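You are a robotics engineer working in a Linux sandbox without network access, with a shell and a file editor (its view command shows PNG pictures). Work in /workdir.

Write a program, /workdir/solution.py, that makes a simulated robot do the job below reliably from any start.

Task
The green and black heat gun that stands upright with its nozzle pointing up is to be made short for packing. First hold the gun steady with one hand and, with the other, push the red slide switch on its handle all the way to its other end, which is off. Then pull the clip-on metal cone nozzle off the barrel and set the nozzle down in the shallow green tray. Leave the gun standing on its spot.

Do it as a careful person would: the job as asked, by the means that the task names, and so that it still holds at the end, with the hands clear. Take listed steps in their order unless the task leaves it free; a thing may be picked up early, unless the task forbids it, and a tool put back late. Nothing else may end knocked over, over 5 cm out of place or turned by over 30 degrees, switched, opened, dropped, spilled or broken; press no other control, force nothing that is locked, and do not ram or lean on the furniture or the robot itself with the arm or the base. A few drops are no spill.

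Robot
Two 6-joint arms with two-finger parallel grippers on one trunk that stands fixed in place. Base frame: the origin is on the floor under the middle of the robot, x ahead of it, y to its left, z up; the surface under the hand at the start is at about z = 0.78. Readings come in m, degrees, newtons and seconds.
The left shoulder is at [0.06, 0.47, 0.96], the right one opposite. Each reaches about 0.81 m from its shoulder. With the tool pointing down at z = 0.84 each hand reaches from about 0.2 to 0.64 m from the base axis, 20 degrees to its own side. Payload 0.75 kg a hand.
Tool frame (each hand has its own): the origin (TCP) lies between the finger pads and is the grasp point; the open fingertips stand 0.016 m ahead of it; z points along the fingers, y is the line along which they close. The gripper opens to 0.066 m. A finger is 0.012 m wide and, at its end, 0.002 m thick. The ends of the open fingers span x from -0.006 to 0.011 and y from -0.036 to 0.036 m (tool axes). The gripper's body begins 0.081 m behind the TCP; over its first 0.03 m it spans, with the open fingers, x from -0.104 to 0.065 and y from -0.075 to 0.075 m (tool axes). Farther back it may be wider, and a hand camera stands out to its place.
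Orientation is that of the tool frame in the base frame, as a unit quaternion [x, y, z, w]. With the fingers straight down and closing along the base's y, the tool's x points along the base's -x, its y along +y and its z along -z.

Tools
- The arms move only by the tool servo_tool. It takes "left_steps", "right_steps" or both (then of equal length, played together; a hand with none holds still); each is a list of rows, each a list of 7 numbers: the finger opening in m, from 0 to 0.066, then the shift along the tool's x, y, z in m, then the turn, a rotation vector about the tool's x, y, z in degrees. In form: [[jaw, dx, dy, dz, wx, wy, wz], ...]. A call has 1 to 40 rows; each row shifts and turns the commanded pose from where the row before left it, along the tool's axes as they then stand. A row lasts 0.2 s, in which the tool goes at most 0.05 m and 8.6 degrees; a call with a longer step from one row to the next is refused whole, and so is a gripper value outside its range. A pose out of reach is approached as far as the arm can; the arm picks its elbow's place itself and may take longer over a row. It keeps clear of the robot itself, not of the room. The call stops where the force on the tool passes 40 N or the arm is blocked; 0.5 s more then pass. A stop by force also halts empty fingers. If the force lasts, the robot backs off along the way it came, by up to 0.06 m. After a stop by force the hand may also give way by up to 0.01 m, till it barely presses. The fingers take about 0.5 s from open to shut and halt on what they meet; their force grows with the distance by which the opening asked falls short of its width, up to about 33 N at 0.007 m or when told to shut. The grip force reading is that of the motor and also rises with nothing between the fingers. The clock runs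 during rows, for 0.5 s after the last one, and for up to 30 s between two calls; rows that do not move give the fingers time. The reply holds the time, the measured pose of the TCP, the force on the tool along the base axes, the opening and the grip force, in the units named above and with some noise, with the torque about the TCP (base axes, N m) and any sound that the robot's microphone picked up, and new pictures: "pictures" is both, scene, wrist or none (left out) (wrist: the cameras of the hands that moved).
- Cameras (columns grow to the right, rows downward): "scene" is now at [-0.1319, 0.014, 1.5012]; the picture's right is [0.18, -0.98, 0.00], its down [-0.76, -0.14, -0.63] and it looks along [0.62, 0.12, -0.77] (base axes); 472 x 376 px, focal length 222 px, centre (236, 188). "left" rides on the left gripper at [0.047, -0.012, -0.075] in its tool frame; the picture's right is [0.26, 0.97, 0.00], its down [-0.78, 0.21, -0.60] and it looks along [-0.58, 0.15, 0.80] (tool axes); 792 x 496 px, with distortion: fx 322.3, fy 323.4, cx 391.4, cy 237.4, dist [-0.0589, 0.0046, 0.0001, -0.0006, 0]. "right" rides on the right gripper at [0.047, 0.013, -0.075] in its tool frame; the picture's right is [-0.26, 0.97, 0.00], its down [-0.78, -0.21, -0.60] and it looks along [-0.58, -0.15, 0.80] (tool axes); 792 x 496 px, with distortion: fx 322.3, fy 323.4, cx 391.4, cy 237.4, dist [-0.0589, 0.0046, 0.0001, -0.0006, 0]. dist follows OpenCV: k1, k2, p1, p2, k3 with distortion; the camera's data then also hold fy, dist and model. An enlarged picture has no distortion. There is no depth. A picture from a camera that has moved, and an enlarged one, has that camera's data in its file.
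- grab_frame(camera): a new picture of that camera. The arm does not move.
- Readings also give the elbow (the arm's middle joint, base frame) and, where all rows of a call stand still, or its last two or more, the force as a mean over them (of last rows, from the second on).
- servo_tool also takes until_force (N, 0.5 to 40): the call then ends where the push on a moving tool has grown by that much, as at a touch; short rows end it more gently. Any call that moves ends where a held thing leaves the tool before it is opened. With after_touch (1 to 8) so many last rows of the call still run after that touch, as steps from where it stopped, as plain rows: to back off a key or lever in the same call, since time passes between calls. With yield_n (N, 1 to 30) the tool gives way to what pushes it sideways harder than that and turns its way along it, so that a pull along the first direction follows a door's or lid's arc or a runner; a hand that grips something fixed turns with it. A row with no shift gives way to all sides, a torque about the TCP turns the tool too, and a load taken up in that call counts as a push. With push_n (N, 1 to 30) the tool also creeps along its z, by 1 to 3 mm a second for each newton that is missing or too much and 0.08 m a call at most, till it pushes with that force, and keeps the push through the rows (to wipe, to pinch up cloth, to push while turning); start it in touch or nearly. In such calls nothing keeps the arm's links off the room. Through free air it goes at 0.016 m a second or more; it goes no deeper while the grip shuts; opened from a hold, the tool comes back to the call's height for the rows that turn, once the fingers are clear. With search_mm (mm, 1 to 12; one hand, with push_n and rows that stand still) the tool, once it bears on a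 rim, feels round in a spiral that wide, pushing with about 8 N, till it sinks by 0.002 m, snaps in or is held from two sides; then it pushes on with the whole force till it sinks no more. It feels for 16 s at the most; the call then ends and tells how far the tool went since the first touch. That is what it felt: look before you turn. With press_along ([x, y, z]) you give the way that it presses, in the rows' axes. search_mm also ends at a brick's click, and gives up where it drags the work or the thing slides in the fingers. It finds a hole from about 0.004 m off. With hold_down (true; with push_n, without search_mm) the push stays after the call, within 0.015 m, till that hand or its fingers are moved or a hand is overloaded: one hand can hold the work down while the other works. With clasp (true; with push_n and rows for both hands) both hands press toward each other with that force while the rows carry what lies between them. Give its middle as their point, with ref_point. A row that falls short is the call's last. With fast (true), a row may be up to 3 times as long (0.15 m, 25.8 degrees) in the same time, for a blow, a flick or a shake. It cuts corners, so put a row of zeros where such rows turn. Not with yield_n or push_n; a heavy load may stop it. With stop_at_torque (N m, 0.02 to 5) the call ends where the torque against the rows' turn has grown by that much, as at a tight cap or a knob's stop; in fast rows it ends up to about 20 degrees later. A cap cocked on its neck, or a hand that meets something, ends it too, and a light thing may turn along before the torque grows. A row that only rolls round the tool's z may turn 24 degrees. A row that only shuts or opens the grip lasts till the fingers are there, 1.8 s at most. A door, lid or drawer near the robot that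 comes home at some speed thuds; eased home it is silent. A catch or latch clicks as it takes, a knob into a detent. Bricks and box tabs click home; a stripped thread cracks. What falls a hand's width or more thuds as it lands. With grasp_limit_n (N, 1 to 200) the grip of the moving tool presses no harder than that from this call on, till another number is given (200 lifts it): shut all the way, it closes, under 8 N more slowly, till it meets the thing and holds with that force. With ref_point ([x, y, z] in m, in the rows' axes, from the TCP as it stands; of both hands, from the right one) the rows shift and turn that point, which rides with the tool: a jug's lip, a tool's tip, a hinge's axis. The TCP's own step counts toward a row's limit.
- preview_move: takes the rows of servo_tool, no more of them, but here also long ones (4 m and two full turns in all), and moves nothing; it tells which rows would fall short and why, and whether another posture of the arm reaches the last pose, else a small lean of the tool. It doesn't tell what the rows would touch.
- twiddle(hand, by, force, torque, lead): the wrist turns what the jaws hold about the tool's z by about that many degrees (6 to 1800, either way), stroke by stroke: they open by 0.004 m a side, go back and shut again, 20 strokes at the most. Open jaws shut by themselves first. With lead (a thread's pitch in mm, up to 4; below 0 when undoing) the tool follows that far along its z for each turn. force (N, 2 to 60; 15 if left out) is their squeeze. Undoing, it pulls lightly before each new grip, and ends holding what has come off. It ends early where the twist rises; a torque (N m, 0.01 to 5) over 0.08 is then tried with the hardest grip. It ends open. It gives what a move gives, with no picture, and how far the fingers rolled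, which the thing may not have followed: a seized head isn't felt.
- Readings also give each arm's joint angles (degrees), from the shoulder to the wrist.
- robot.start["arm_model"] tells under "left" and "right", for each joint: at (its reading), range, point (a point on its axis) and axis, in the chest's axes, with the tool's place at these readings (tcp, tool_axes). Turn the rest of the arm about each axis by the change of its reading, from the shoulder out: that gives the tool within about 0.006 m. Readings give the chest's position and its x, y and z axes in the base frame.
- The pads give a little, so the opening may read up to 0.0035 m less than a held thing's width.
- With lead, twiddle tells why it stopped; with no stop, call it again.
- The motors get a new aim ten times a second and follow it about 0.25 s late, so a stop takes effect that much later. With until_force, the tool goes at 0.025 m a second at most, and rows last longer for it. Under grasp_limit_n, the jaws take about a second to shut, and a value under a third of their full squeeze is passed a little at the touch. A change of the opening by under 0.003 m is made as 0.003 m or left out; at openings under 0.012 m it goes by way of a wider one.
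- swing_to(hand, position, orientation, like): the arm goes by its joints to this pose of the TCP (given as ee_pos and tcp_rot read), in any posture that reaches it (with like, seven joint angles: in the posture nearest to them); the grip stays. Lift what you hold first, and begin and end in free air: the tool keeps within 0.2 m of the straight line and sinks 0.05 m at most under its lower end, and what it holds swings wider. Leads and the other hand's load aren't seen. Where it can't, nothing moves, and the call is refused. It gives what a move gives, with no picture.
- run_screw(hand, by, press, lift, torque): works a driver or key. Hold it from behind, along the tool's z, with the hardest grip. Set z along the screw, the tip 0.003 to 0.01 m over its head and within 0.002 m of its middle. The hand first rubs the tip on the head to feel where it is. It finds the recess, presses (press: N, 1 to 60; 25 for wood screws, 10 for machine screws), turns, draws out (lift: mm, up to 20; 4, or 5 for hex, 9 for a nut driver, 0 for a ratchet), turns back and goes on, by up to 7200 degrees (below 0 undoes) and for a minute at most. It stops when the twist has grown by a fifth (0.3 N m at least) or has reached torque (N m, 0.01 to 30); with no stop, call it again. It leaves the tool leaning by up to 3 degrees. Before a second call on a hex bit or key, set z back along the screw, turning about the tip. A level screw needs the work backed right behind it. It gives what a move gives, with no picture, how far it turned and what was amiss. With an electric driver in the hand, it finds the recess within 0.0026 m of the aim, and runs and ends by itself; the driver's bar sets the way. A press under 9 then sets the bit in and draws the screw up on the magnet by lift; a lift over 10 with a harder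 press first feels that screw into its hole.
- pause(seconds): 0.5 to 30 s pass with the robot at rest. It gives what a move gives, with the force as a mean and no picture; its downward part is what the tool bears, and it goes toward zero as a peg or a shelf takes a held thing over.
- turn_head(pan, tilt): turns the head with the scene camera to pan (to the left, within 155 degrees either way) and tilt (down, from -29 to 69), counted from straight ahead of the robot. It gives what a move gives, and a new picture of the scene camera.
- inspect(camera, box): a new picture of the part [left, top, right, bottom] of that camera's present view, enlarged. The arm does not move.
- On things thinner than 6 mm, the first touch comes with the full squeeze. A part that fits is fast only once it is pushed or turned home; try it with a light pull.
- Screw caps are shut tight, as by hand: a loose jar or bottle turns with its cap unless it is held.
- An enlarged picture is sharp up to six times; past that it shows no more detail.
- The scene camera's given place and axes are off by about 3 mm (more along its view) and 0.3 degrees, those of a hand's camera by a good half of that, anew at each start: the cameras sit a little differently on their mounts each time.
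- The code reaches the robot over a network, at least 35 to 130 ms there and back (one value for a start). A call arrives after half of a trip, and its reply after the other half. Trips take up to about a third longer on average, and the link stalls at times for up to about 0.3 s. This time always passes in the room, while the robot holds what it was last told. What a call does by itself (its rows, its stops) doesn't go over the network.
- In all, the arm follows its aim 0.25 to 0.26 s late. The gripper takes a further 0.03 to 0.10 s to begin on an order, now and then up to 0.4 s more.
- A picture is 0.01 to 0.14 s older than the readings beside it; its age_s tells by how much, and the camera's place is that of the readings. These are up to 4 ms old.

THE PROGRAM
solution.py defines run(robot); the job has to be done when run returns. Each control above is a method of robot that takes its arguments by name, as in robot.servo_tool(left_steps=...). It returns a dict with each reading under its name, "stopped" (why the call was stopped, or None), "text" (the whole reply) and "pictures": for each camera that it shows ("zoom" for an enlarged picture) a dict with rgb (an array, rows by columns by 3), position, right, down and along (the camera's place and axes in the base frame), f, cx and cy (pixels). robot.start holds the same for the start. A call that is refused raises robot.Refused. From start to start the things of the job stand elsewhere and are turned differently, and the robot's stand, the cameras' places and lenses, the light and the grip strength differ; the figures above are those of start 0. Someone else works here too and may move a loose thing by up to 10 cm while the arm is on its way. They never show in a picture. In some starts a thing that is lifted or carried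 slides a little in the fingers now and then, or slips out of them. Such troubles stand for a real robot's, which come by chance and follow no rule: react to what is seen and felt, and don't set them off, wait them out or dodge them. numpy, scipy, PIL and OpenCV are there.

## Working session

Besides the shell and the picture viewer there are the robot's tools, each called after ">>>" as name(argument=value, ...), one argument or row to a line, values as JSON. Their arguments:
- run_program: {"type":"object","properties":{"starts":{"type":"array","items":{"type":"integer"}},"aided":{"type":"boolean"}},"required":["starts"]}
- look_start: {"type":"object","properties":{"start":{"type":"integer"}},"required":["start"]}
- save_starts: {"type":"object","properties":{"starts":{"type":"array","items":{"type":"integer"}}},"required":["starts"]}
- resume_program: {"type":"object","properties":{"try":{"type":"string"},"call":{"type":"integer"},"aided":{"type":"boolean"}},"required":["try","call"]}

Start 0 reads:
clock: 0.0
left_ee_pos: [0.2553, 0.1384, 1.1582]
left_tcp_rot: [0.001, 1.0, 0.005, -0.003]
left_contact_force: [0.0, 0.4, 0.3]
left_ft_torque: [-0.05, -0.01, 0.02]
left_grip_width: 0.0659
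left_grip_force: 0.0
left_joint angles: [59.5, 9.6, 0.0, 58.4, 0.0, 112.6, 59.4]
left_elbow: [0.1149, 0.376, 1.2462]
right_ee_pos: [0.2779, -0.0867, 1.1575]
right_tcp_rot: [0.0, 1.0, -0.005, -0.003]
right_contact_force: [-0.6, 0.2, 0.2]
right_ft_torque: [0.03, 0.01, 0.03]
right_grip_width: 0.0659
right_grip_force: 0.0
right_joint angles: [60.4, 26.4, 0.0, 32.5, 0.0, 121.8, 60.4]
right_elbow: [0.1521, -0.3081, 1.2021]
chest position: [-0.0001, 0.0001, 0.9601]
chest axes: [[1.0, 0.0, 0.0], [0.0, 1.0, 0.0], [0.0, 0.0, 1.0]]
head pan, tilt: [10.5, 50.7]
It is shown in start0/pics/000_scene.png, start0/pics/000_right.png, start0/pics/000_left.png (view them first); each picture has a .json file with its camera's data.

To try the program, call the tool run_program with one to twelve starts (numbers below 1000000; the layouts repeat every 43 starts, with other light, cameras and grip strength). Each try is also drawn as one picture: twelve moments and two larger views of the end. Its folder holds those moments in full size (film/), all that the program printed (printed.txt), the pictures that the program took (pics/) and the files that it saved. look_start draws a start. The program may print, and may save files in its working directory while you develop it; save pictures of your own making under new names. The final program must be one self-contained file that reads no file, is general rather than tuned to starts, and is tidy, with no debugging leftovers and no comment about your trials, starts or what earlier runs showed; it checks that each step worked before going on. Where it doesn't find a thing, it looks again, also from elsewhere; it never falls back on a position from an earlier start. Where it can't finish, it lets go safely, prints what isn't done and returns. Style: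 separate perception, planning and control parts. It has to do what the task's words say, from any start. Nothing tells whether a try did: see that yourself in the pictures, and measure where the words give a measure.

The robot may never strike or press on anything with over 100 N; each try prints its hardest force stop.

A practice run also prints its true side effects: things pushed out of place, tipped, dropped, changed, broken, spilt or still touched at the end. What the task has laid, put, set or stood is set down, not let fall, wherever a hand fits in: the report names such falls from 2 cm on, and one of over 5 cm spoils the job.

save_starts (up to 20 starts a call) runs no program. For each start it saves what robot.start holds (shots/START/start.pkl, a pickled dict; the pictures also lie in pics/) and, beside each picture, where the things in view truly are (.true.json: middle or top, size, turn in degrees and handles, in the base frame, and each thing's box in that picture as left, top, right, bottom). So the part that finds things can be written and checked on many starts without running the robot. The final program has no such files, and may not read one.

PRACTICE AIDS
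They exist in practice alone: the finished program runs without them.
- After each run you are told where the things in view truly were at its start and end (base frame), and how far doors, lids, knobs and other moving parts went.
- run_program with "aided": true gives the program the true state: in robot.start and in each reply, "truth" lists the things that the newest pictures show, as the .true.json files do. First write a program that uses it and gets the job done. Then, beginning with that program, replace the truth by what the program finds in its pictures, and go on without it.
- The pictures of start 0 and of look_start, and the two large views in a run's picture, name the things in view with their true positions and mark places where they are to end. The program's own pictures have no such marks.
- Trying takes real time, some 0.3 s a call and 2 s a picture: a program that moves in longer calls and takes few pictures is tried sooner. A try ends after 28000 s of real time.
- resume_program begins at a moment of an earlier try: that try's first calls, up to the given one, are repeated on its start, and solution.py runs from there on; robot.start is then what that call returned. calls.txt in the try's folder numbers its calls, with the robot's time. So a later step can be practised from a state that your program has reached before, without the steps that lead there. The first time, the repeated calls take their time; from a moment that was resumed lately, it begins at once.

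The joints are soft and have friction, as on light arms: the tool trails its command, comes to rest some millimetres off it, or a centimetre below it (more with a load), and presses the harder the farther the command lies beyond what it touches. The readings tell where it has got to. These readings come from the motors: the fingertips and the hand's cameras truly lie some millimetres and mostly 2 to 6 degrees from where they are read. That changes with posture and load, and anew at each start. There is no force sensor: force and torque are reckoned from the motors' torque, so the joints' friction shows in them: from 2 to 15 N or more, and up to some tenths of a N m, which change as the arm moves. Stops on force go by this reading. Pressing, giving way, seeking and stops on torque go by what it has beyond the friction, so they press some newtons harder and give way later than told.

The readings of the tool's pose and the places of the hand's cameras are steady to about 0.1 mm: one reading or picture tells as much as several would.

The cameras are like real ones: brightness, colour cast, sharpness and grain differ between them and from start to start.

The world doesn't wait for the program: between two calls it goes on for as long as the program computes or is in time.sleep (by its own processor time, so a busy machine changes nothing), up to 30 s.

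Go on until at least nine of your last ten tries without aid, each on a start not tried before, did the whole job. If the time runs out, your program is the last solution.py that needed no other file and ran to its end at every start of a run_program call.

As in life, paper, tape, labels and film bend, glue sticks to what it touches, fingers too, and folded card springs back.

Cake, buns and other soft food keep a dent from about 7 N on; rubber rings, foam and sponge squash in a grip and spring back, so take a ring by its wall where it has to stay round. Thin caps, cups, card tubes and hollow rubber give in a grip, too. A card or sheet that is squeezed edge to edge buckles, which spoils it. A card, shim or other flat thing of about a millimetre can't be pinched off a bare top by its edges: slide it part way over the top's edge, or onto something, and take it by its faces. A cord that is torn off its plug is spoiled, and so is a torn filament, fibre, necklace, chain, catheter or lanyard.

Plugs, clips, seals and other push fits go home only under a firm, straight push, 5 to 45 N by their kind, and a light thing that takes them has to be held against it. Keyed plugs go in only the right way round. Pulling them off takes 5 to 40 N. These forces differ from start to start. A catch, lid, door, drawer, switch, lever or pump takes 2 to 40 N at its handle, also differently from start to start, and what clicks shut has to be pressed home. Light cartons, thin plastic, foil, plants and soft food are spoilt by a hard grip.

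```bash
cd /workdir; ls -laR . | head -50; cat start0/pics/*.json; nproc; python3 -V; pip list 2>/dev/null | head -50
```

```text
.:
total 16
drwxr-xr-x  4 agent agent 4096 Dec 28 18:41 .
drwxr-xr-x 22 root  root  4096 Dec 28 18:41 ..
drwxr-xr-x  2 agent agent 4096 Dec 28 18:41 pics
drwxr-xr-x  3 agent agent 4096 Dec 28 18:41 start0

./pics:
total 8
drwxr-xr-x 2 agent agent 4096 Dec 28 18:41 .
drwxr-xr-x 4 agent agent 4096 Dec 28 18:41 ..

./start0:
total 12
drwxr-xr-x 3 agent agent 4096 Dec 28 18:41 .
drwxr-xr-x 4 agent agent 4096 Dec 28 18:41 ..
drwxr-xr-x 2 agent agent 4096 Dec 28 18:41 pics

./start0/pics:
total 1232
drwxr-xr-x 2 agent agent   4096 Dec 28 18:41 .
drwxr-xr-x 3 agent agent   4096 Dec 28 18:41 ..
-rw-r--r-- 1 agent agent    277 Jan  1  1970 000_left.json
-rw-r--r-- 1 agent agent 513456 Jan  1  1970 000_left.png
-rw-r--r-- 1 agent agent    280 Jan  1  1970 000_right.json
-rw-r--r-- 1 agent agent 470395 Jan  1  1970 000_right.png
-rw-r--r-- 1 agent agent    198 Jan  1  1970 000_scene.json
-rw-r--r-- 1 agent agent 252252 Jan  1  1970 000_scene.png
{"position": [0.2082, 0.1247, 1.2344], "right": [-0.2533, 0.9673, 0.0109], "down": [0.7792, 0.1974, 0.5949], "along": [0.5733, 0.1592, -0.8037], "f": 322.3, "cx": 391.4, "cy": 237.4, "fy": 323.4, "dist": [-0.0589, 0.0046, 0.0001, -0.0006, 0], "model": "radial", "age_s": 0.025}{"position": [0.2307, -0.0731, 1.2328], "right": [0.2574, 0.9662, -0.0117], "down": [0.7783, -0.2002, 0.5951], "along": [0.5727, -0.1623, -0.8035], "f": 322.3, "cx": 391.4, "cy": 237.4, "fy": 323.4, "dist": [-0.0589, 0.0046, 0.0001, -0.0006, 0], "model": "radial", "age_s": 0.019}{"position": [-0.1319, 0.014, 1.5012], "right": [0.1828, -0.9832, 0.0], "down": [-0.7604, -0.1414, -0.6338], "along": [0.6232, 0.1159, -0.7735], "f": 221.9, "cx": 236.0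, "cy": 188.0, "age_s": 0.041}2
Python 3.13.15
```

View /workdir/start0/pics/000_scene.png

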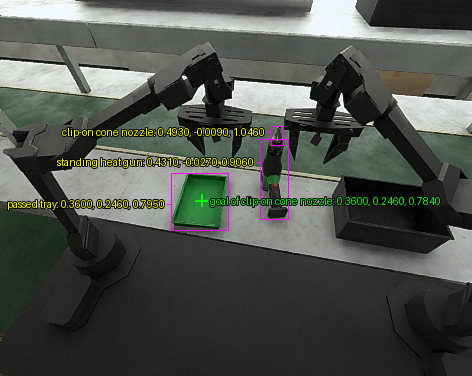

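View /workdir/start0/pics/000_right.png

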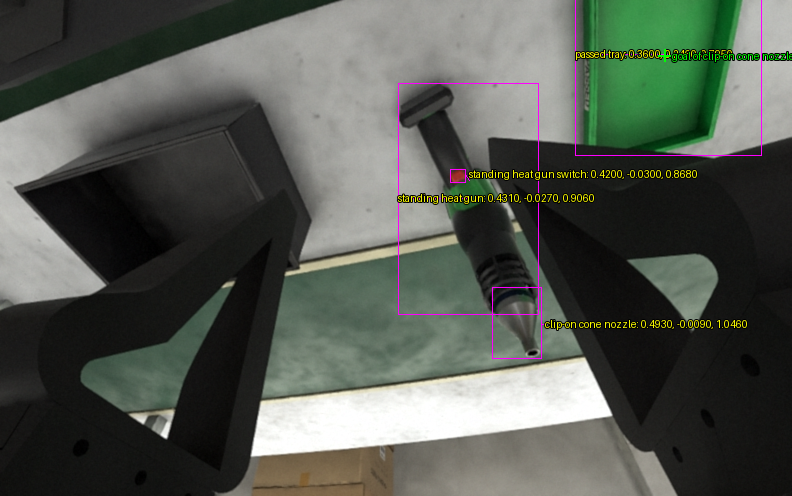

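View /workdir/start0/pics/000_left.png

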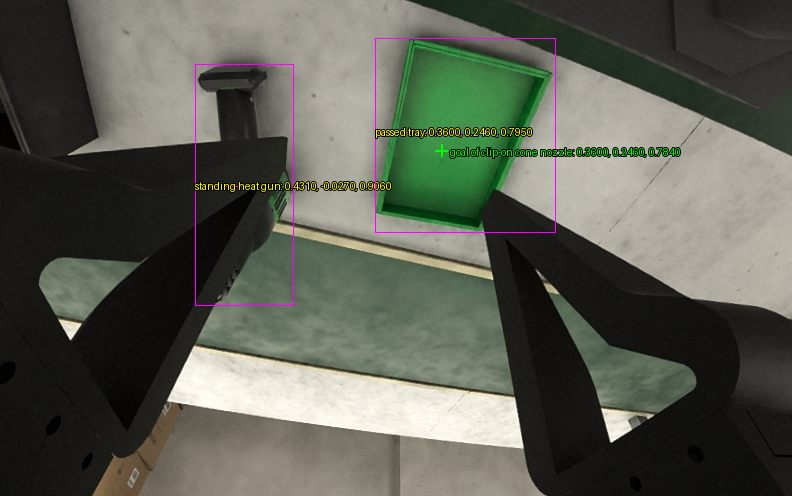

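>>> save_starts(
  starts=[0,1,2,3,4,5,6,7,8,9,10,11,12,13,14,15,16,17,18,19],
)

```text
shots/0: start.pkl, pics/000_scene.true.json, pics/000_right.true.json, pics/000_left.true.json
shots/1: start.pkl, pics/000_scene.true.json, pics/000_right.true.json, pics/000_left.true.json
shots/2: start.pkl, pics/000_scene.true.json, pics/000_right.true.json, pics/000_left.true.json
shots/3: start.pkl, pics/000_scene.true.json, pics/000_right.true.json, pics/000_left.true.json
shots/4: start.pkl, pics/000_scene.true.json, pics/000_right.true.json, pics/000_left.true.json
shots/5: start.pkl, pics/000_scene.true.json, pics/000_right.true.json, pics/000_left.true.json
shots/6: start.pkl, pics/000_scene.true.json, pics/000_right.true.json, pics/000_left.true.json
shots/7: start.pkl, pics/000_scene.true.json, pics/000_right.true.json, pics/000_left.true.json
shots/8: start.pkl, pics/000_scene.true.json, pics/000_right.true.json, pics/000_left.true.json
shots/9: start.pkl, pics/000_scene.true.json, pics/000_right.true.json, pics/000_left.true.json
shots/10: start.pkl, pics/000_scene.true.json, pics/000_right.true.json, pics/000_left.true.json
shots/11: start.pkl, pics/000_scene.true.json, pics/000_right.true.json, pics/000_left.true.json
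shots/12: start.pkl, pics/000_scene.true.json, pics/000_right.true.json, pics/000_left.true.json
shots/13: start.pkl, pics/000_scene.true.json, pics/000_right.true.json, pics/000_left.true.json
shots/14: start.pkl, pics/000_scene.true.json, pics/000_right.true.json, pics/000_left.true.json
shots/15: start.pkl, pics/000_scene.true.json, pics/000_right.true.json, pics/000_left.true.json
shots/16: start.pkl, pics/000_scene.true.json, pics/000_right.true.json, pics/000_left.true.json
shots/17: start.pkl, pics/000_scene.true.json, pics/000_right.true.json, pics/000_left.true.json
shots/18: start.pkl, pics/000_scene.true.json, pics/000_right.true.json, pics/000_left.true.json
shots/19: start.pkl, pics/000_scene.true.json, pics/000_right.true.json, pics/000_left.true.json
```

```bash
cd /workdir; ls -R shots | head -40; python3 -c "import numpy, scipy, cv2, PIL; print(numpy.__version__, scipy.__version__, cv2.__version__, PIL.__version__)"; python3 -c "import matplotlib; print(matplotlib.__version__)"; free -g
```

```text
shots:
0
1
10
11
12
13
14
15
16
17
18
19
2
3
4
5
6
7
8
9

shots/0:
pics
start.pkl

shots/0/pics:
000_left.json
000_left.png
000_left.true.json
000_right.json
000_right.png
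000_right.true.json
000_scene.json
000_scene.png
000_scene.true.json

shots/1:
pics
start.pkl
2.3.5 1.16.1 4.12.0 12.3.0
               total        used        free      shared  buff/cache   available
Mem:               3           0           3           0           0           3
Swap:              0           0           0Traceback (most recent call last):
  File "<string>", line 1, in <module>
    import matplotlib; print(matplotlib.__version__)
    ^^^^^^^^^^^^^^^^^
ModuleNotFoundError: No module named 'matplotlib'
```

```bash
cd /workdir; cat shots/0/pics/*.true.json; echo; python3 -c "
import pickle
s=pickle.load(open('shots/0/start.pkl','rb'))
for k,v in s.items():
    if k=='pictures':
        for c,p in v.items(): print(c,{a:(b if a!='rgb' else b.shape) for a,b in p.items()})
    else: print(k,':',v)
"
```

```text
{"time_s": 0.0, "things": [{"name": "standing heat gun", "centre": [0.431, -0.027, 0.906], "size": [0.072, 0.202, 0.252], "yaw": -74.0, "tilt": 0, "foot_top_z": [0.78, 1.032], "box": [195, 64, 293, 305]}, {"name": "standing heat gun switch", "centre": [0.42, -0.03, 0.868], "handles": [[0.419, -0.031, 0.87]], "moves": "slides", "axis": [-0.88, -0.26, -0.4], "now": 0.016, "shut_open": [0.0, 0.016]}, {"name": "clip-on cone nozzle", "centre": [0.493, -0.009, 1.046], "size": [0.04, 0.04, 0.06], "yaw": -74.0, "tilt": 0, "foot_top_z": [1.016, 1.076]}, {"name": "passed tray", "top": [0.36, 0.246, 0.784], "size": [0.228, 0.158], "yaw": 5.0}, {"name": "passed tray", "centre": [0.36, 0.246, 0.795], "size": [0.24, 0.17, 0.03], "yaw": 5.0, "tilt": 0, "foot_top_z": [0.78, 0.81], "box": [375, 38, 555, 232]}]}{"time_s": 0.0, "things": [{"name": "standing heat gun", "centre": [0.431, -0.027, 0.906], "size": [0.072, 0.202, 0.252], "yaw": -74.0, "tilt": 0, "foot_top_z":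 [0.78, 1.032], "box": [398, 83, 538, 314]}, {"name": "standing heat gun switch", "centre": [0.42, -0.03, 0.868], "handles": [[0.419, -0.031, 0.87]], "moves": "slides", "axis": [-0.88, -0.26, -0.4], "now": 0.016, "shut_open": [0.0, 0.016], "box": [450, 169, 465, 182]}, {"name": "clip-on cone nozzle", "centre": [0.493, -0.009, 1.046], "size": [0.04, 0.04, 0.06], "yaw": -74.0, "tilt": 0, "foot_top_z": [1.016, 1.076], "box": [492, 287, 541, 358]}, {"name": "passed tray", "top": [0.36, 0.246, 0.784], "size": [0.228, 0.158], "yaw": 5.0}, {"name": "passed tray", "centre": [0.36, 0.246, 0.795], "size": [0.24, 0.17, 0.03], "yaw": 5.0, "tilt": 0, "foot_top_z": [0.78, 0.81], "box": [575, -45, 761, 155]}]}{"time_s": 0.0, "things": [{"name": "standing heat gun", "centre": [0.431, -0.027, 0.906], "size": [0.072, 0.202, 0.252], "yaw": -74.0, "tilt": 0, "foot_top_z": [0.78, 1.032], "box": [260, 139, 288, 219]}, {"name": "standing heat gun switch", "centre": [0.42, -0.03, 0.868], "handles": [[0.419, -0.031, 0.87]], "moves": "slides", "axis": [-0.88, -0.26, -0.4], "now": 0.016, "shut_open": [0.0, 0.016]}, {"name": "clip-on cone nozzle", "centre": [0.493, -0.009, 1.046], "size": [0.04, 0.04, 0.06], "yaw": -74.0, "tilt": 0, "foot_top_z": [1.016, 1.076], "box": [271, 126, 283, 145]}, {"name": "passed tray", "top": [0.36, 0.246, 0.784], "size": [0.228, 0.158], "yaw": 5.0}, {"name": "passed tray", "centre": [0.36, 0.246, 0.795], "size": [0.24, 0.17, 0.03], "yaw": 5.0, "tilt": 0, "foot_top_z": [0.78, 0.81], "box": [171, 173, 228, 230]}]}
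stopped : None
text : clock: 0.0
left_ee_pos: [0.2553, 0.1384, 1.1582]
left_tcp_rot: [0.001, 1.0, 0.005, -0.003]
left_contact_force: [0.0, 0.4, 0.3]
left_ft_torque: [-0.05, -0.01, 0.02]
left_grip_width: 0.0659
left_grip_force: 0.0
left_joint angles: [59.5, 9.6, 0.0, 58.4, 0.0, 112.6, 59.4]
left_elbow: [0.1149, 0.376, 1.2462]
right_ee_pos: [0.2779, -0.0867, 1.1575]
right_tcp_rot: [0.0, 1.0, -0.005, -0.003]
right_contact_force: [-0.6, 0.2, 0.2]
right_ft_torque: [0.03, 0.01, 0.03]
right_grip_width: 0.0659
right_grip_force: 0.0
right_joint angles: [60.4, 26.4, 0.0, 32.5, 0.0, 121.8, 60.4]
right_elbow: [0.1521, -0.3081, 1.2021]
chest position: [-0.0001, 0.0001, 0.9601]
chest axes: [[1.0, 0.0, 0.0], [0.0, 1.0, 0.0], [0.0, 0.0, 1.0]]
head pan, tilt: [10.5, 50.7]
clock : 0.0
left_ee_pos : [0.2553, 0.1384, 1.1582]
left_tcp_rot : [0.001, 1.0, 0.005, -0.003]
left_contact_force : [0.0, 0.4, 0.3]
left_ft_torque : [-0.05, -0.01, 0.02]
left_grip_width : 0.0659
left_grip_force : 0.0
left_joint angles : [59.5, 9.6, 0.0, 58.4, 0.0, 112.6, 59.4]
left_elbow : [0.1149, 0.376, 1.2462]
right_ee_pos : [0.2779, -0.0867, 1.1575]
right_tcp_rot : [0.0, 1.0, -0.005, -0.003]
right_contact_force : [-0.6, 0.2, 0.2]
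right_ft_torque : [0.03, 0.01, 0.03]
right_grip_width : 0.0659
right_grip_force : 0.0
right_joint angles : [60.4, 26.4, 0.0, 32.5, 0.0, 121.8, 60.4]
right_elbow : [0.1521, -0.3081, 1.2021]
chest position : [-0.0001, 0.0001, 0.9601]
chest axes : [[1.0, 0.0, 0.0], [0.0, 1.0, 0.0], [0.0, 0.0, 1.0]]
head pan, tilt : [10.5, 50.7]
scene {'position': array([-0.1319,  0.014 ,  1.5012]), 'right': array([ 0.1828, -0.9832,  0.    ]), 'down': array([-0.7604, -0.1414, -0.6338]), 'along': array([ 0.6232,  0.1159, -0.7735]), 'f': 221.9, 'cx': 236.0, 'cy': 188.0, 'age_s': 0.041, 'rgb': (376, 472, 3)}
right {'position': array([ 0.2307, -0.0731,  1.2328]), 'right': array([ 0.2574,  0.9662, -0.0117]), 'down': array([ 0.7783, -0.2002,  0.5951]), 'along': array([ 0.5727, -0.1623, -0.8035]), 'f': 322.3, 'cx': 391.4, 'cy': 237.4, 'fy': 323.4, 'dist': array([-0.0589,  0.0046,  0.0001, -0.0006,  0.    ]), 'model': 'radial', 'age_s': 0.019, 'rgb': (496, 792, 3)}
left {'position': array([0.2082, 0.1247, 1.2344]), 'right': array([-0.2533,  0.9673,  0.0109]), 'down': array([0.7792, 0.1974, 0.5949]), 'along': array([ 0.5733,  0.1592, -0.8037]), 'f': 322.3, 'cx': 391.4, 'cy': 237.4, 'fy': 323.4, 'dist': array([-0.0589,  0.0046,  0.0001, -0.0006,  0.    ]), 'model': 'radial', 'age_s': 0.025, 'rgb': (496, 792, 3)}
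arm_model : {'left': {'at': [59.51, 9.64, 0.0, 58.43, -0.02, 112.57, 59.39], 'range': [[-175.0, 175.0], [-104.0, 70.0], [0.0, 0.0], [2.0, 178.0], [-175.0, 175.0], [-105.0, 126.0], [-175.0, 175.0]], 'point': [[0.06, 0.47, -0.048], [0.06, 0.47, 0.0], [0.06, 0.47, 0.0], [0.1153, 0.3761, 0.2858], [0.2094, 0.2163, 0.3605], [0.2565, 0.1363, 0.3978], [0.2559, 0.1373, 0.2931]], 'axis': [[0.0, 0.0, -1.0], [0.8617, 0.5074, 0.0], [0.0, 0.0, 0.0], [0.8617, 0.5074, 0.0], [-0.4707, 0.7993, -0.3735], [0.8616, 0.5075, 0.0003], [0.0054, -0.0098, 0.9999]], 'slides': [False, False, False, False, False, False, False], 'tcp': [0.2555, 0.1383, 0.1981], 'tool_axes': [[-1.0, 0.0012, 0.0046], [0.0012, 1.0, 0.0098], [-0.0046, 0.0098, -0.9999]]}, 'right': {'at': [60.44, 26.37, 0.0, 32.52, -0.04, 121.8, 60.38], 'range': [[-175.0, 175.0], [-104.0, 70.0], [0.0, 0.0], [2.0, 178.0], [-175.0, 175.0], [-105.0, 126.0], [-175.0, 175.0]], 'point': [[0.06, -0.47, -0.0481], [0.06, -0.47, 0.0], [0.06, -0.47, 0.0], [0.1521, -0.3077, 0.2423], [0.2365, -0.1587, 0.3456], [0.2788, -0.0842, 0.3973], [0.2782, -0.0854, 0.2926]], 'axis': [[0.0, 0.0, 1.0], [-0.8699, 0.4933, 0.0], [0.0, 0.0, 0.0], [-0.8699, 0.4933, 0.0], [0.4224, 0.7448, 0.5166], [-0.8697, 0.4936, -0.0006], [-0.0055, -0.0109, -0.9999]], 'slides': [False, False, False, False, False, False, False], 'tcp': [0.2778, -0.0864, 0.1976], 'tool_axes': [[-1.0, 0.0001, 0.0047], [0.0, 0.9999, -0.0109], [-0.0047, -0.0109, -0.9999]]}}
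```

```bash
cd /workdir; python3 -c "
import json,pickle,glob
from PIL import Image
for i in range(20):
    seen={}
    for c in ['scene','left','right']:
        t=json.load(open(f'shots/{i}/pics/000_{c}.true.json'))
        print(i,c,t) if i==1 else None
W=Image.new('RGB',(472*4,376*3))
for i in range(12):
    W.paste(Image.open(f'shots/{i}/pics/000_scene.png'),(472*(i%4),376*(i//4)))
W.save('m1.png')
"
```

```text
1 scene {'time_s': 0.0, 'things': [{'name': 'standing heat gun', 'centre': [0.406, -0.252, 0.906], 'size': [0.072, 0.202, 0.252], 'yaw': -3.0, 'tilt': 0, 'foot_top_z': [0.78, 1.032], 'box': [261, 136, 307, 182]}, {'name': 'standing heat gun switch', 'centre': [0.406, -0.263, 0.868], 'handles': [[0.406, -0.264, 0.87]], 'moves': 'slides', 'axis': [-0.05, -0.92, -0.4], 'now': 0.016, 'shut_open': [0.0, 0.016]}, {'name': 'clip-on cone nozzle', 'centre': [0.41, -0.187, 1.046], 'size': [0.04, 0.04, 0.06], 'yaw': -3.0, 'tilt': 0, 'foot_top_z': [1.016, 1.076], 'box': [273, 124, 284, 142]}, {'name': 'passed tray', 'top': [0.384, 0.221, 0.784], 'size': [0.228, 0.158], 'yaw': 40.0}]}
1 left {'time_s': 0.0, 'things': [{'name': 'standing heat gun', 'centre': [0.406, -0.252, 0.906], 'size': [0.072, 0.202, 0.252], 'yaw': -3.0, 'tilt': 0, 'foot_top_z': [0.78, 1.032]}, {'name': 'standing heat gun switch', 'centre': [0.406, -0.263, 0.868], 'handles': [[0.406, -0.264, 0.87]], 'moves': 'slides', 'axis': [-0.05, -0.92, -0.4], 'now': 0.016, 'shut_open': [0.0, 0.016]}, {'name': 'clip-on cone nozzle', 'centre': [0.41, -0.187, 1.046], 'size': [0.04, 0.04, 0.06], 'yaw': -3.0, 'tilt': 0, 'foot_top_z': [1.016, 1.076]}, {'name': 'passed tray', 'top': [0.384, 0.221, 0.784], 'size': [0.228, 0.158], 'yaw': 40.0}]}
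1 right {'time_s': 0.0, 'things': [{'name': 'standing heat gun', 'centre': [0.406, -0.252, 0.906], 'size': [0.072, 0.202, 0.252], 'yaw': -3.0, 'tilt': 0, 'foot_top_z': [0.78, 1.032], 'box': [348, 89, 533, 222]}, {'name': 'standing heat gun switch', 'centre': [0.406, -0.263, 0.868], 'handles': [[0.406, -0.264, 0.87]], 'moves': 'slides', 'axis': [-0.05, -0.92, -0.4], 'now': 0.016, 'shut_open': [0.0, 0.016], 'box': [417, 143, 432, 160]}, {'name': 'clip-on cone nozzle', 'centre': [0.41, -0.187, 1.046], 'size': [0.04, 0.04, 0.06], 'yaw': -3.0, 'tilt': 0, 'foot_top_z': [1.016, 1.076], 'box': [514, 196, 530, 226]}, {'name': 'passed tray', 'top': [0.384, 0.221, 0.784], 'size': [0.228, 0.158], 'yaw': 40.0}]}
```

View /workdir/m1.png

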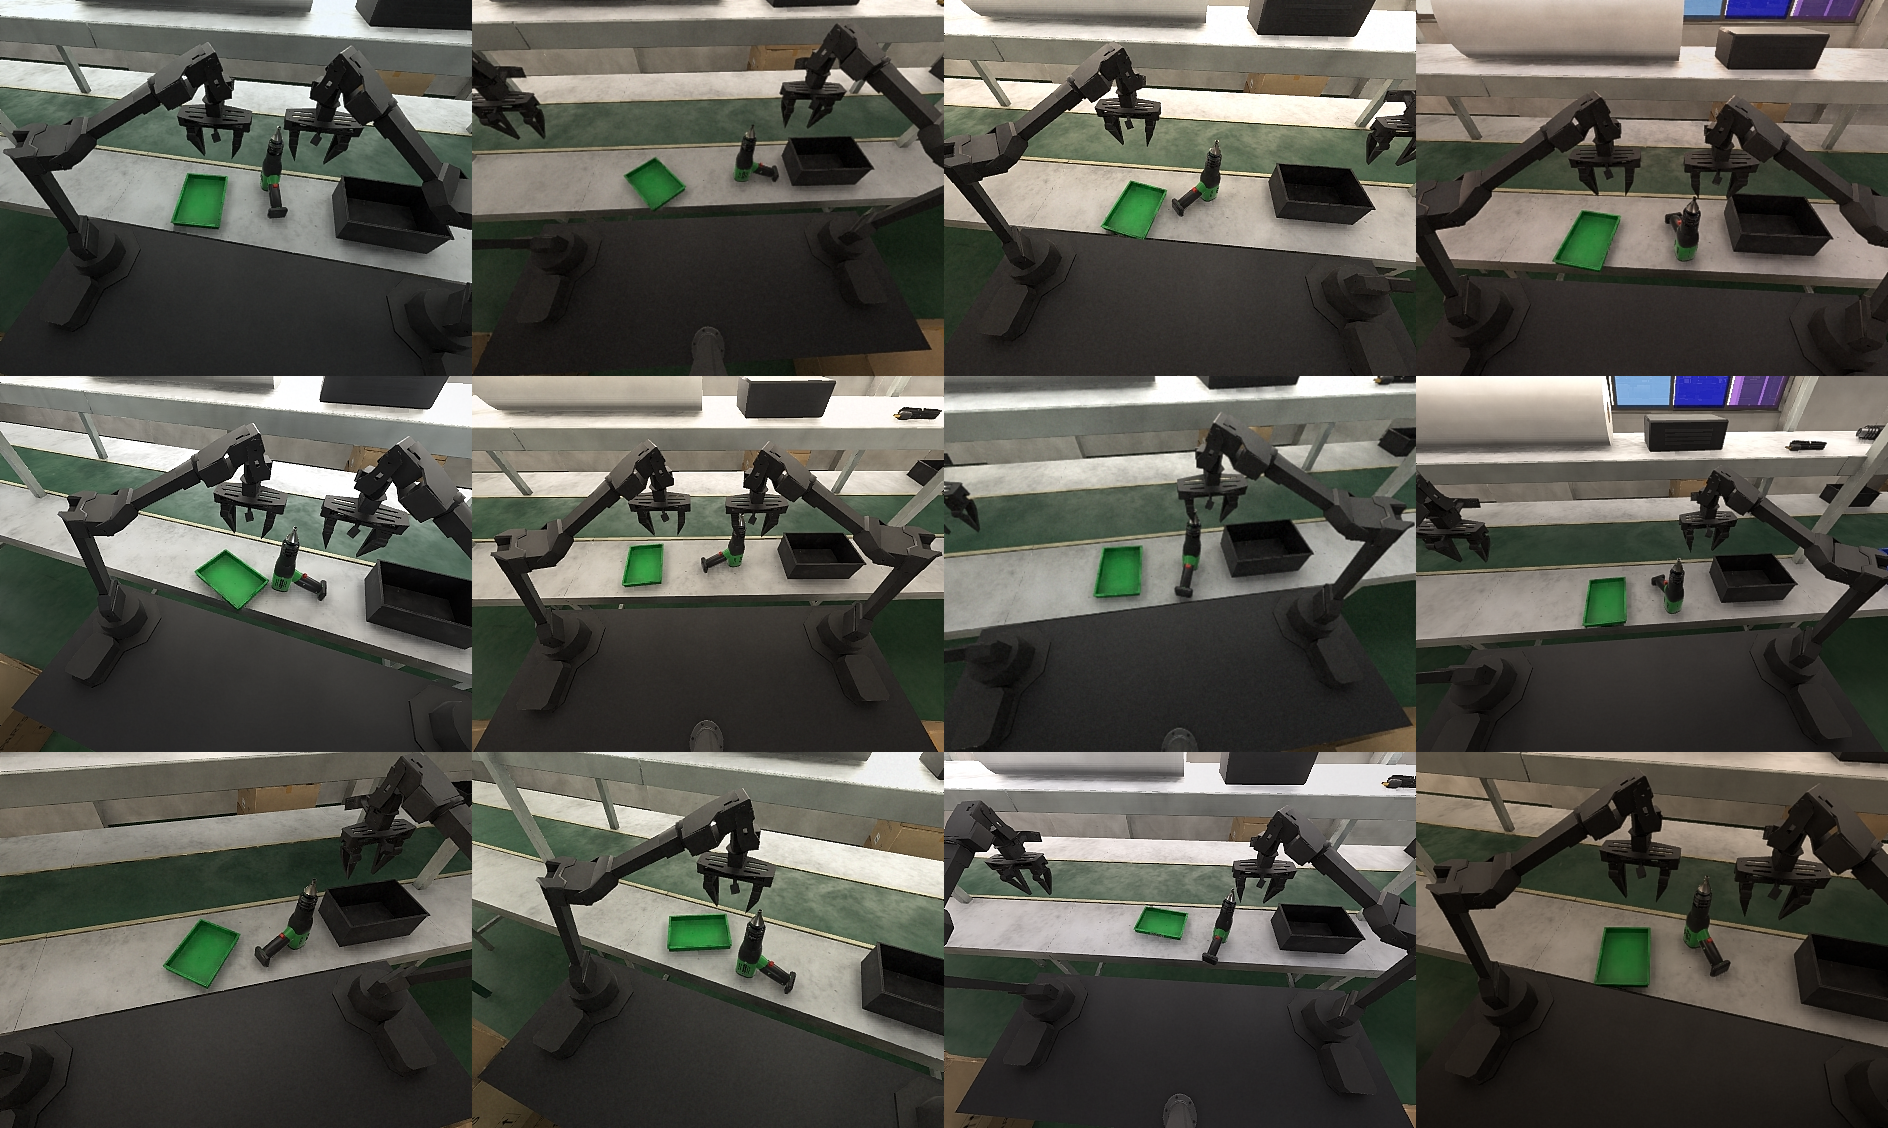

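```bash
cd /workdir; cat > lay.py <<'E'
import json,pickle,glob,sys,os
import numpy as np
for i in sorted(int(d) for d in os.listdir('shots')):
    seen={}
    for c in ['scene','left','right']:
        t=json.load(open(f'shots/{i}/pics/000_{c}.true.json'))
        for th in t['things']:
            seen[th['name']+('T' if 'top' in th else '')]=th
    s=pickle.load(open(f'shots/{i}/start.pkl','rb'))
    g=seen['standing heat gun'];sw=seen['standing heat gun switch'];n=seen['clip-on cone nozzle'];t=seen['passed trayT']
    d=np.array(sw['centre'])-n['centre']
    print(i,'noz',n['centre'],'hdir %4.0f'%np.degrees(np.arctan2(d[1],d[0])),'r %.3f'%np.hypot(*d[:2]),'swz',sw['centre'][2],sw['now'],g['size'],'tray',t['top'],t['size'],t['yaw'],'L',s['left_ee_pos'],'R',s['right_ee_pos'],[k for k in seen if k not in('standing heat gun','standing heat gun switch','clip-on cone nozzle','passed trayT','passed tray')], s['chest position'])
E
python3 lay.py
```

```text
0 noz [0.493, -0.009, 1.046] hdir -164 r 0.076 swz 0.868 0.016 [0.072, 0.202, 0.252] tray [0.36, 0.246, 0.784] [0.228, 0.158] 5.0 L [0.2553, 0.1384, 1.1582] R [0.2779, -0.0867, 1.1575] [] [-0.0001, 0.0001, 0.9601]
1 noz [0.41, -0.187, 1.046] hdir  -93 r 0.076 swz 0.868 0.016 [0.072, 0.202, 0.252] tray [0.384, 0.221, 0.784] [0.228, 0.158] 40.0 L [0.2998, 0.4698, 1.1581] R [0.3108, -0.2806, 1.1591] [] [-0.0002, 0.0, 0.9601]
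2 noz [0.437, -0.067, 1.046] hdir  127 r 0.076 swz 0.868 0.016 [0.072, 0.202, 0.252] tray [0.327, 0.224, 0.784] [0.228, 0.158] -13.0 L [0.3105, 0.1707, 1.1585] R [0.3005, -0.4698, 1.1584] ['parts tray'] [0.0, -0.0001, 0.9601]
3 noz [0.326, -0.096, 1.046] hdir   15 r 0.075 swz 0.868 0.016 [0.072, 0.202, 0.252] tray [0.366, 0.271, 0.784] [0.228, 0.158] -8.0 L [0.2636, 0.1219, 1.1581] R [0.2627, -0.1239, 1.1582] [] [-0.0001, 0.0, 0.9601]
4 noz [0.401, 0.02, 1.046] hdir  -87 r 0.076 swz 0.868 0.016 [0.072, 0.202, 0.252] tray [0.363, 0.216, 0.784] [0.228, 0.158] -116.0 L [0.2578, 0.1339, 1.1578] R [0.2722, -0.0997, 1.1577] [] [0.0001, -0.0001, 0.96]
5 noz [0.451, -0.15, 1.046] hdir  103 r 0.076 swz 0.868 0.016 [0.072, 0.202, 0.252] tray [0.437, 0.3, 0.784] [0.228, 0.158] 6.0 L [0.2683, 0.111, 1.158] R [0.2566, -0.1347, 1.1583] [] [0.0, -0.0001, 0.96]
6 noz [0.385, -0.131, 1.046] hdir  160 r 0.076 swz 0.868 0.016 [0.072, 0.202, 0.252] tray [0.386, 0.171, 0.784] [0.228, 0.158] 177.0 L [0.3003, 0.4697, 1.1585] R [0.2545, -0.1393, 1.1576] [] [-0.0002, -0.0, 0.9601]Traceback (most recent call last):
  File "/workdir/lay.py", line 10, in <module>
    g=seen['standing heat gun'];sw=seen['standing heat gun switch'];n=seen['clip-on cone nozzle'];t=seen['passed trayT']
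                                   ~~~~^^^^^^^^^^^^^^^^^^^^^^^^^^^^
KeyError: 'standing heat gun switch'
```

```bash
cd /workdir; cat > lay.py <<'E'
import json,pickle,glob,sys,os
import numpy as np
for i in sorted(int(d) for d in os.listdir('shots')):
    seen={}
    for c in ['scene','left','right']:
        t=json.load(open(f'shots/{i}/pics/000_{c}.true.json'))
        for th in t['things']:
            seen[th['name']+('T' if 'top' in th else '')]=th
    s=pickle.load(open(f'shots/{i}/start.pkl','rb'))
    g=seen['standing heat gun'];n=seen['clip-on cone nozzle'];t=seen['passed trayT']
    d=np.array(g['centre'])-n['centre']
    sw=seen.get('standing heat gun switch',{})
    print(i,'noz',n['centre'],'hdir %4.0f'%((g['yaw']-90+180)%360-180),'r %.3f'%np.hypot(*d[:2]),sw.get('now'),'tray',t['top'],t['yaw'],'L',s['left_ee_pos'][:2],'R',s['right_ee_pos'][:2],[(k,v.get('centre',v.get('top')),v['size'],v['yaw']) for k,v in seen.items() if k not in('standing heat gun','standing heat gun switch','clip-on cone nozzle','passed trayT','passed tray')])
E
python3 lay.py
```

```text
0 noz [0.493, -0.009, 1.046] hdir -164 r 0.065 0.016 tray [0.36, 0.246, 0.784] 5.0 L [0.2553, 0.1384] R [0.2779, -0.0867] []
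1 noz [0.41, -0.187, 1.046] hdir  -93 r 0.065 0.016 tray [0.384, 0.221, 0.784] 40.0 L [0.2998, 0.4698] R [0.3108, -0.2806] []
2 noz [0.437, -0.067, 1.046] hdir  128 r 0.065 0.016 tray [0.327, 0.224, 0.784] -13.0 L [0.3105, 0.1707] R [0.3005, -0.4698] [('parts tray', [0.446, -0.5, 0.84], [0.3, 0.2, 0.12], 89.0)]
3 noz [0.326, -0.096, 1.046] hdir   15 r 0.065 0.016 tray [0.366, 0.271, 0.784] -8.0 L [0.2636, 0.1219] R [0.2627, -0.1239] []
4 noz [0.401, 0.02, 1.046] hdir  -87 r 0.065 0.016 tray [0.363, 0.216, 0.784] -116.0 L [0.2578, 0.1339] R [0.2722, -0.0997] []
5 noz [0.451, -0.15, 1.046] hdir  103 r 0.065 0.016 tray [0.437, 0.3, 0.784] 6.0 L [0.2683, 0.111] R [0.2566, -0.1347] []
6 noz [0.385, -0.131, 1.046] hdir  160 r 0.065 0.016 tray [0.386, 0.171, 0.784] 177.0 L [0.3003, 0.4697] R [0.2545, -0.1393] []
7 noz [0.336, -0.135, 1.046] hdir   19 r 0.065 None tray [0.387, 0.164, 0.784] -177.0 L [0.3002, 0.4696] R [0.3, -0.1894] []
8 noz [0.35, -0.351, 1.046] hdir  110 r 0.065 0.016 tray [0.371, -0.007, 0.784] 142.0 L [0.3006, 0.4702] R [0.2668, -0.4071] [('parts tray', [0.39, -0.663, 0.84], [0.3, 0.2, 0.12], 89.0)]
9 noz [0.349, 0.062, 1.046] hdir  -95 r 0.065 0.016 tray [0.447, 0.29, 0.784] 115.0 L [0.2613, 0.1273] R [0.3004, -0.4704] [('parts tray', [0.44, -0.483, 0.84], [0.3, 0.2, 0.12], 89.0)]
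10 noz [0.449, -0.159, 1.046] hdir  158 r 0.065 0.016 tray [0.524, 0.144, 0.784] -100.0 L [0.3002, 0.4706] R [0.3037, -0.183] []
11 noz [0.466, -0.004, 1.046] hdir -139 r 0.065 0.016 tray [0.334, 0.227, 0.784] 13.0 L [0.26, 0.128] R [0.2644, -0.1192] []
12 noz [0.4, -0.29, 1.046] hdir   94 r 0.065 0.016 tray [0.423, 0.177, 0.784] -83.0 L [0.3, 0.4699] R [0.3441, -0.4009] [('parts tray', [0.39, -0.611, 0.84], [0.3, 0.2, 0.12], 89.0)]
13 noz [0.281, -0.11, 1.046] hdir    2 r 0.065 0.016 tray [0.37, 0.303, 0.784] 114.0 L [0.2699, 0.1082] R [0.2909, -0.2027] []
14 noz [0.264, -0.135, 1.046] hdir  -47 r 0.065 0.016 tray [0.361, 0.173, 0.784] -168.0 L [0.3006, 0.4696] R [0.2778, -0.3132] []
15 noz [0.439, 0.006, 1.046] hdir  -73 r 0.065 0.016 tray [0.491, 0.229, 0.784] -151.0 L [0.258, 0.1337] R [0.2743, -0.0955] []
16 noz [0.297, -0.059, 1.046] hdir   13 r 0.065 0.016 tray [0.424, 0.309, 0.784] -42.0 L [0.2709, 0.1052] R [0.2656, -0.117] []
17 noz [0.401, 0.078, 1.046] hdir  -66 r 0.065 0.016 tray [0.414, 0.385, 0.784] 24.0 L [0.2832, 0.2128] R [0.3005, -0.4703] [('parts tray', [0.39, -0.393, 0.84], [0.3, 0.2, 0.12], 89.0)]
18 noz [0.527, -0.051, 1.046] hdir -136 r 0.064 0.016 tray [0.438, 0.298, 0.784] 97.0 L [0.2628, 0.1234] R [0.2615, -0.1259] []
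19 noz [0.539, -0.016, 1.046] hdir -171 r 0.065 0.016 tray [0.376, 0.227, 0.784] 73.0 L [0.2628, 0.1227] R [0.2691, -0.108] []
```

>>> save_starts(
  starts=[20,21,22,23,24,25,26,27,28,29,30,31],
)

```text
shots/20: start.pkl, pics/000_scene.true.json, pics/000_right.true.json, pics/000_left.true.json
shots/21: start.pkl, pics/000_scene.true.json, pics/000_right.true.json, pics/000_left.true.json
shots/22: start.pkl, pics/000_scene.true.json, pics/000_right.true.json, pics/000_left.true.json
shots/23: start.pkl, pics/000_scene.true.json, pics/000_right.true.json, pics/000_left.true.json
shots/24: start.pkl, pics/000_scene.true.json, pics/000_right.true.json, pics/000_left.true.json
shots/25: start.pkl, pics/000_scene.true.json, pics/000_right.true.json, pics/000_left.true.json
shots/26: start.pkl, pics/000_scene.true.json, pics/000_right.true.json, pics/000_left.true.json
shots/27: start.pkl, pics/000_scene.true.json, pics/000_right.true.json, pics/000_left.true.json
shots/28: start.pkl, pics/000_scene.true.json, pics/000_right.true.json, pics/000_left.true.json
shots/29: start.pkl, pics/000_scene.true.json, pics/000_right.true.json, pics/000_left.true.json
shots/30: start.pkl, pics/000_scene.true.json, pics/000_right.true.json, pics/000_left.true.json
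shots/31: start.pkl, pics/000_scene.true.json, pics/000_right.true.json, pics/000_left.true.json
```

```bash
cd /workdir; python3 lay.py | tail -12; cat > solution.py <<'E'
import numpy as np, json
def run(robot):
    print(robot.start.get('truth'))
    for th in robot.start['truth'] if isinstance(robot.start['truth'],list) else []:
        pass
    r=robot.inspect(camera='scene',box=[230,115,310,195])
    print(r['text'])
    print({k:(v if k!='rgb' else v.shape) for k,v in r['pictures']['zoom'].items()})
    r=robot.inspect(camera='scene',box=[240,120,330,210])
    r=robot.inspect(camera='right',box=[330,60,560,260])
    print(r['text'])
    print({k:(v if k!='rgb' else v.shape) for k,v in r['pictures']['zoom'].items()})
    r=robot.inspect(camera='right',box=[380,100,480,200])
    print(r.keys())
    r=robot.preview_move(left_steps=[[0.066,0,0,0.1,0,0,0],[0.066,0,0,0,0,60,0],[0.066,0,0,0.9,0,0,0]])
    print(r)
    r=robot.servo_tool(left_steps=[[0.066,0,0,0.01,0,0,0]]*2)
    print(r)
    print([a for a in dir(robot) if not a.startswith('_')])
E
```

```text
20 noz [0.374, -0.272, 1.046] hdir -135 r 0.065 0.016 tray [0.366, 0.03, 0.784] 120.0 L [0.3006, 0.4705] R [0.2564, -0.3312] []
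21 noz [0.347, -0.195, 1.046] hdir  -33 r 0.065 0.016 tray [0.395, 0.121, 0.784] 164.0 L [0.3005, 0.4704] R [0.2682, -0.232] []
22 noz [0.407, -0.172, 1.046] hdir -171 r 0.065 0.016 tray [0.445, 0.141, 0.784] -68.0 L [0.3004, 0.4703] R [0.2761, -0.2229] []
23 noz [0.406, 0.09, 1.046] hdir -129 r 0.065 0.016 tray [0.354, 0.302, 0.784] -11.0 L [0.2769, 0.2217] R [0.3006, -0.4697] [('parts tray', [0.44, -0.449, 0.84], [0.3, 0.2, 0.12], 89.0)]
24 noz [0.43, -0.043, 1.046] hdir  -92 r 0.065 0.016 tray [0.422, 0.212, 0.784] -160.0 L [0.2775, 0.0877] R [0.2545, -0.1388] []
25 noz [0.449, -0.104, 1.046] hdir -116 r 0.065 0.016 tray [0.397, 0.126, 0.784] -7.0 L [0.3005, 0.4703] R [0.2712, -0.2286] [('parts tray', [0.39, -0.497, 0.84], [0.3, 0.2, 0.12], 89.0)]
26 noz [0.486, -0.037, 1.046] hdir -128 r 0.065 0.016 tray [0.406, 0.224, 0.784] 82.0 L [0.2791, 0.08] R [0.2682, -0.1106] []
27 noz [0.363, -0.141, 1.046] hdir -124 r 0.065 0.016 tray [0.379, 0.297, 0.784] 28.0 L [0.3001, 0.4703] R [0.2759, -0.2229] []
28 noz [0.378, 0.008, 1.046] hdir -131 r 0.065 0.016 tray [0.383, 0.286, 0.784] -26.0 L [0.2593, 0.1309] R [0.2753, -0.092] []
29 noz [0.537, 0.082, 1.046] hdir  -58 r 0.065 0.016 tray [0.433, 0.343, 0.784] -144.0 L [0.3071, 0.1768] R [0.2848, -0.0677] []
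30 noz [0.271, -0.165, 1.046] hdir   15 r 0.065 0.016 tray [0.358, 0.071, 0.784] 37.0 L [0.3003, 0.4701] R [0.3066, -0.2854] []
31 noz [0.266, -0.305, 1.046] hdir  -53 r 0.065 0.016 tray [0.408, -0.096, 0.784] 92.0 L [0.3002, 0.4698] R [0.274, -0.3168] []
```

>>> run_program(
  starts=[1],
  aided=true,
)

```text
start 1: the program ran to its end; ended at 2 s after 6 calls; force stops 0; side effects: none; picture: runs/003_start1/film.png
truly, at the start (base frame, m): standing heat gun middle [0.406, -0.252, 0.906], turned -3.0 degrees; standing heat gun switch middle [0.406, -0.263, 0.868], slid to 0.016 (shut 0.0, open 0.016); clip-on cone nozzle middle [0.41, -0.187, 1.046], turned -3.0 degrees; passed tray top [0.384, 0.221, 0.784], turned 40.0 degrees
truly, at the end (base frame, m): standing heat gun middle [0.406, -0.252, 0.906], turned -3.0 degrees; standing heat gun switch middle [0.406, -0.263, 0.868], slid to 0.016 (shut 0.0, open 0.016); clip-on cone nozzle middle [0.41, -0.187, 1.046], turned -3.0 degrees; passed tray top [0.384, 0.221, 0.784], turned 40.0 degrees; passed tray middle [0.384, 0.221, 0.795], turned 40.0 degrees
truly, parts that move: standing heat gun switch slides from 0 (shut) to 16 (open) mm: 16 at the start, 16 to 16 on the way, 16 at the end
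ed': None, 'text': "clock: 1.5\nleft_ee_pos: [0.3029, 0.4698, 1.1371]\nleft_tcp_rot: [-0.001, 1.0, 0.001, -0.012]\nleft_contact_force: [12.4, -1.3, 10.0]\nleft_ft_torque: [0.01, 0.31, -0.01]\nleft_grip_width: 0.0659\nleft_grip_force: 0.0\nleft_joint angles: [0.1, -19.3, 0.0, 95.1, -0.1, 105.7, 0.1]\nleft_elbow: [0.0171, 0.4701, 1.2629]\nright_ee_pos: [0.3108, -0.2806, 1.1592]\nright_tcp_rot: [0.0, 1.0, -0.003, -0.003]\nright_contact_force: [-3.5, -2.8, -5.4]\nright_ft_torque: [0.2, -0.4, -0.05]\nright_grip_width: 0.0659\nright_grip_force: 0.0\nright_joint angles: [37.1, -5.4, 0.0, 77.0, 0.0, 108.9, 37.0]\nright_elbow: [0.085, -0.4509, 1.2641]\nleft joints allow a turn about the tool's z of: [170.0, -170.0]\nchest position: [-0.0002, 0.0, 0.9601]\nchest axes: [[1.0, 0.0, 0.0], [0.0, 1.0, 0.0], [0.0, 0.0, 1.0]]\nhead pan, tilt: [-2.6, 55.5]", 'clock': 1.5, 'left_ee_pos': [0.3029, 0.4698, 1.1371], 'left_tcp_rot': [-0.001, 1.0, 0.001, -0.012], 'left_contact_force': [12.4, -1.3, 10.0], 'left_ft_torque': [0.01, 0.31, -0.01], 'left_grip_width': 0.0659, 'left_grip_force': 0.0, 'left_joint angles': [0.1, -19.3, 0.0, 95.1, -0.1, 105.7, 0.1], 'left_elbow': [0.0171, 0.4701, 1.2629], 'right_ee_pos': [0.3108, -0.2806, 1.1592], 'right_tcp_rot': [0.0, 1.0, -0.003, -0.003], 'right_contact_force': [-3.5, -2.8, -5.4], 'right_ft_torque': [0.2, -0.4, -0.05], 'right_grip_width': 0.0659, 'right_grip_force': 0.0, 'right_joint angles': [37.1, -5.4, 0.0, 77.0, 0.0, 108.9, 37.0], 'right_elbow': [0.085, -0.4509, 1.2641], "left joints allow a turn about the tool's z of": [170.0, -170.0], 'chest position': [-0.0002, 0.0, 0.9601], 'chest axes': [[1.0, 0.0, 0.0], [0.0, 1.0, 0.0], [0.0, 0.0, 1.0]], 'head pan, tilt': [-2.6, 55.5], 'truth': [{'name': 'standing heat gun', 'centre': [0.406, -0.252, 0.906],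 'size': [0.072, 0.202, 0.252], 'yaw': -3.0, 'tilt': 0, 'foot_top_z': [0.78, 1.032]}, {'name': 'standing heat gun switch', 'centre': [0.406, -0.263, 0.868], 'handles': [[0.406, -0.264, 0.87]], 'moves': 'slides', 'axis': [-0.05, -0.92, -0.4], 'now': 0.016, 'shut_open': [0.0, 0.016]}, {'name': 'clip-on cone nozzle', 'centre': [0.41, -0.187, 1.046], 'size': [0.04, 0.04, 0.06], 'yaw': -3.0, 'tilt': 0, 'foot_top_z': [1.016, 1.076]}, {'name': 'passed tray', 'top': [0.384, 0.221, 0.784], 'size': [0.228, 0.158], 'yaw': 40.0}, {'name': 'passed tray', 'centre': [0.384, 0.221, 0.795], 'size': [0.24, 0.17, 0.03], 'yaw': 40.0, 'tilt': 0, 'foot_top_z': [0.78, 0.81]}], 'pictures': {}}
['Refused', 'start']
```

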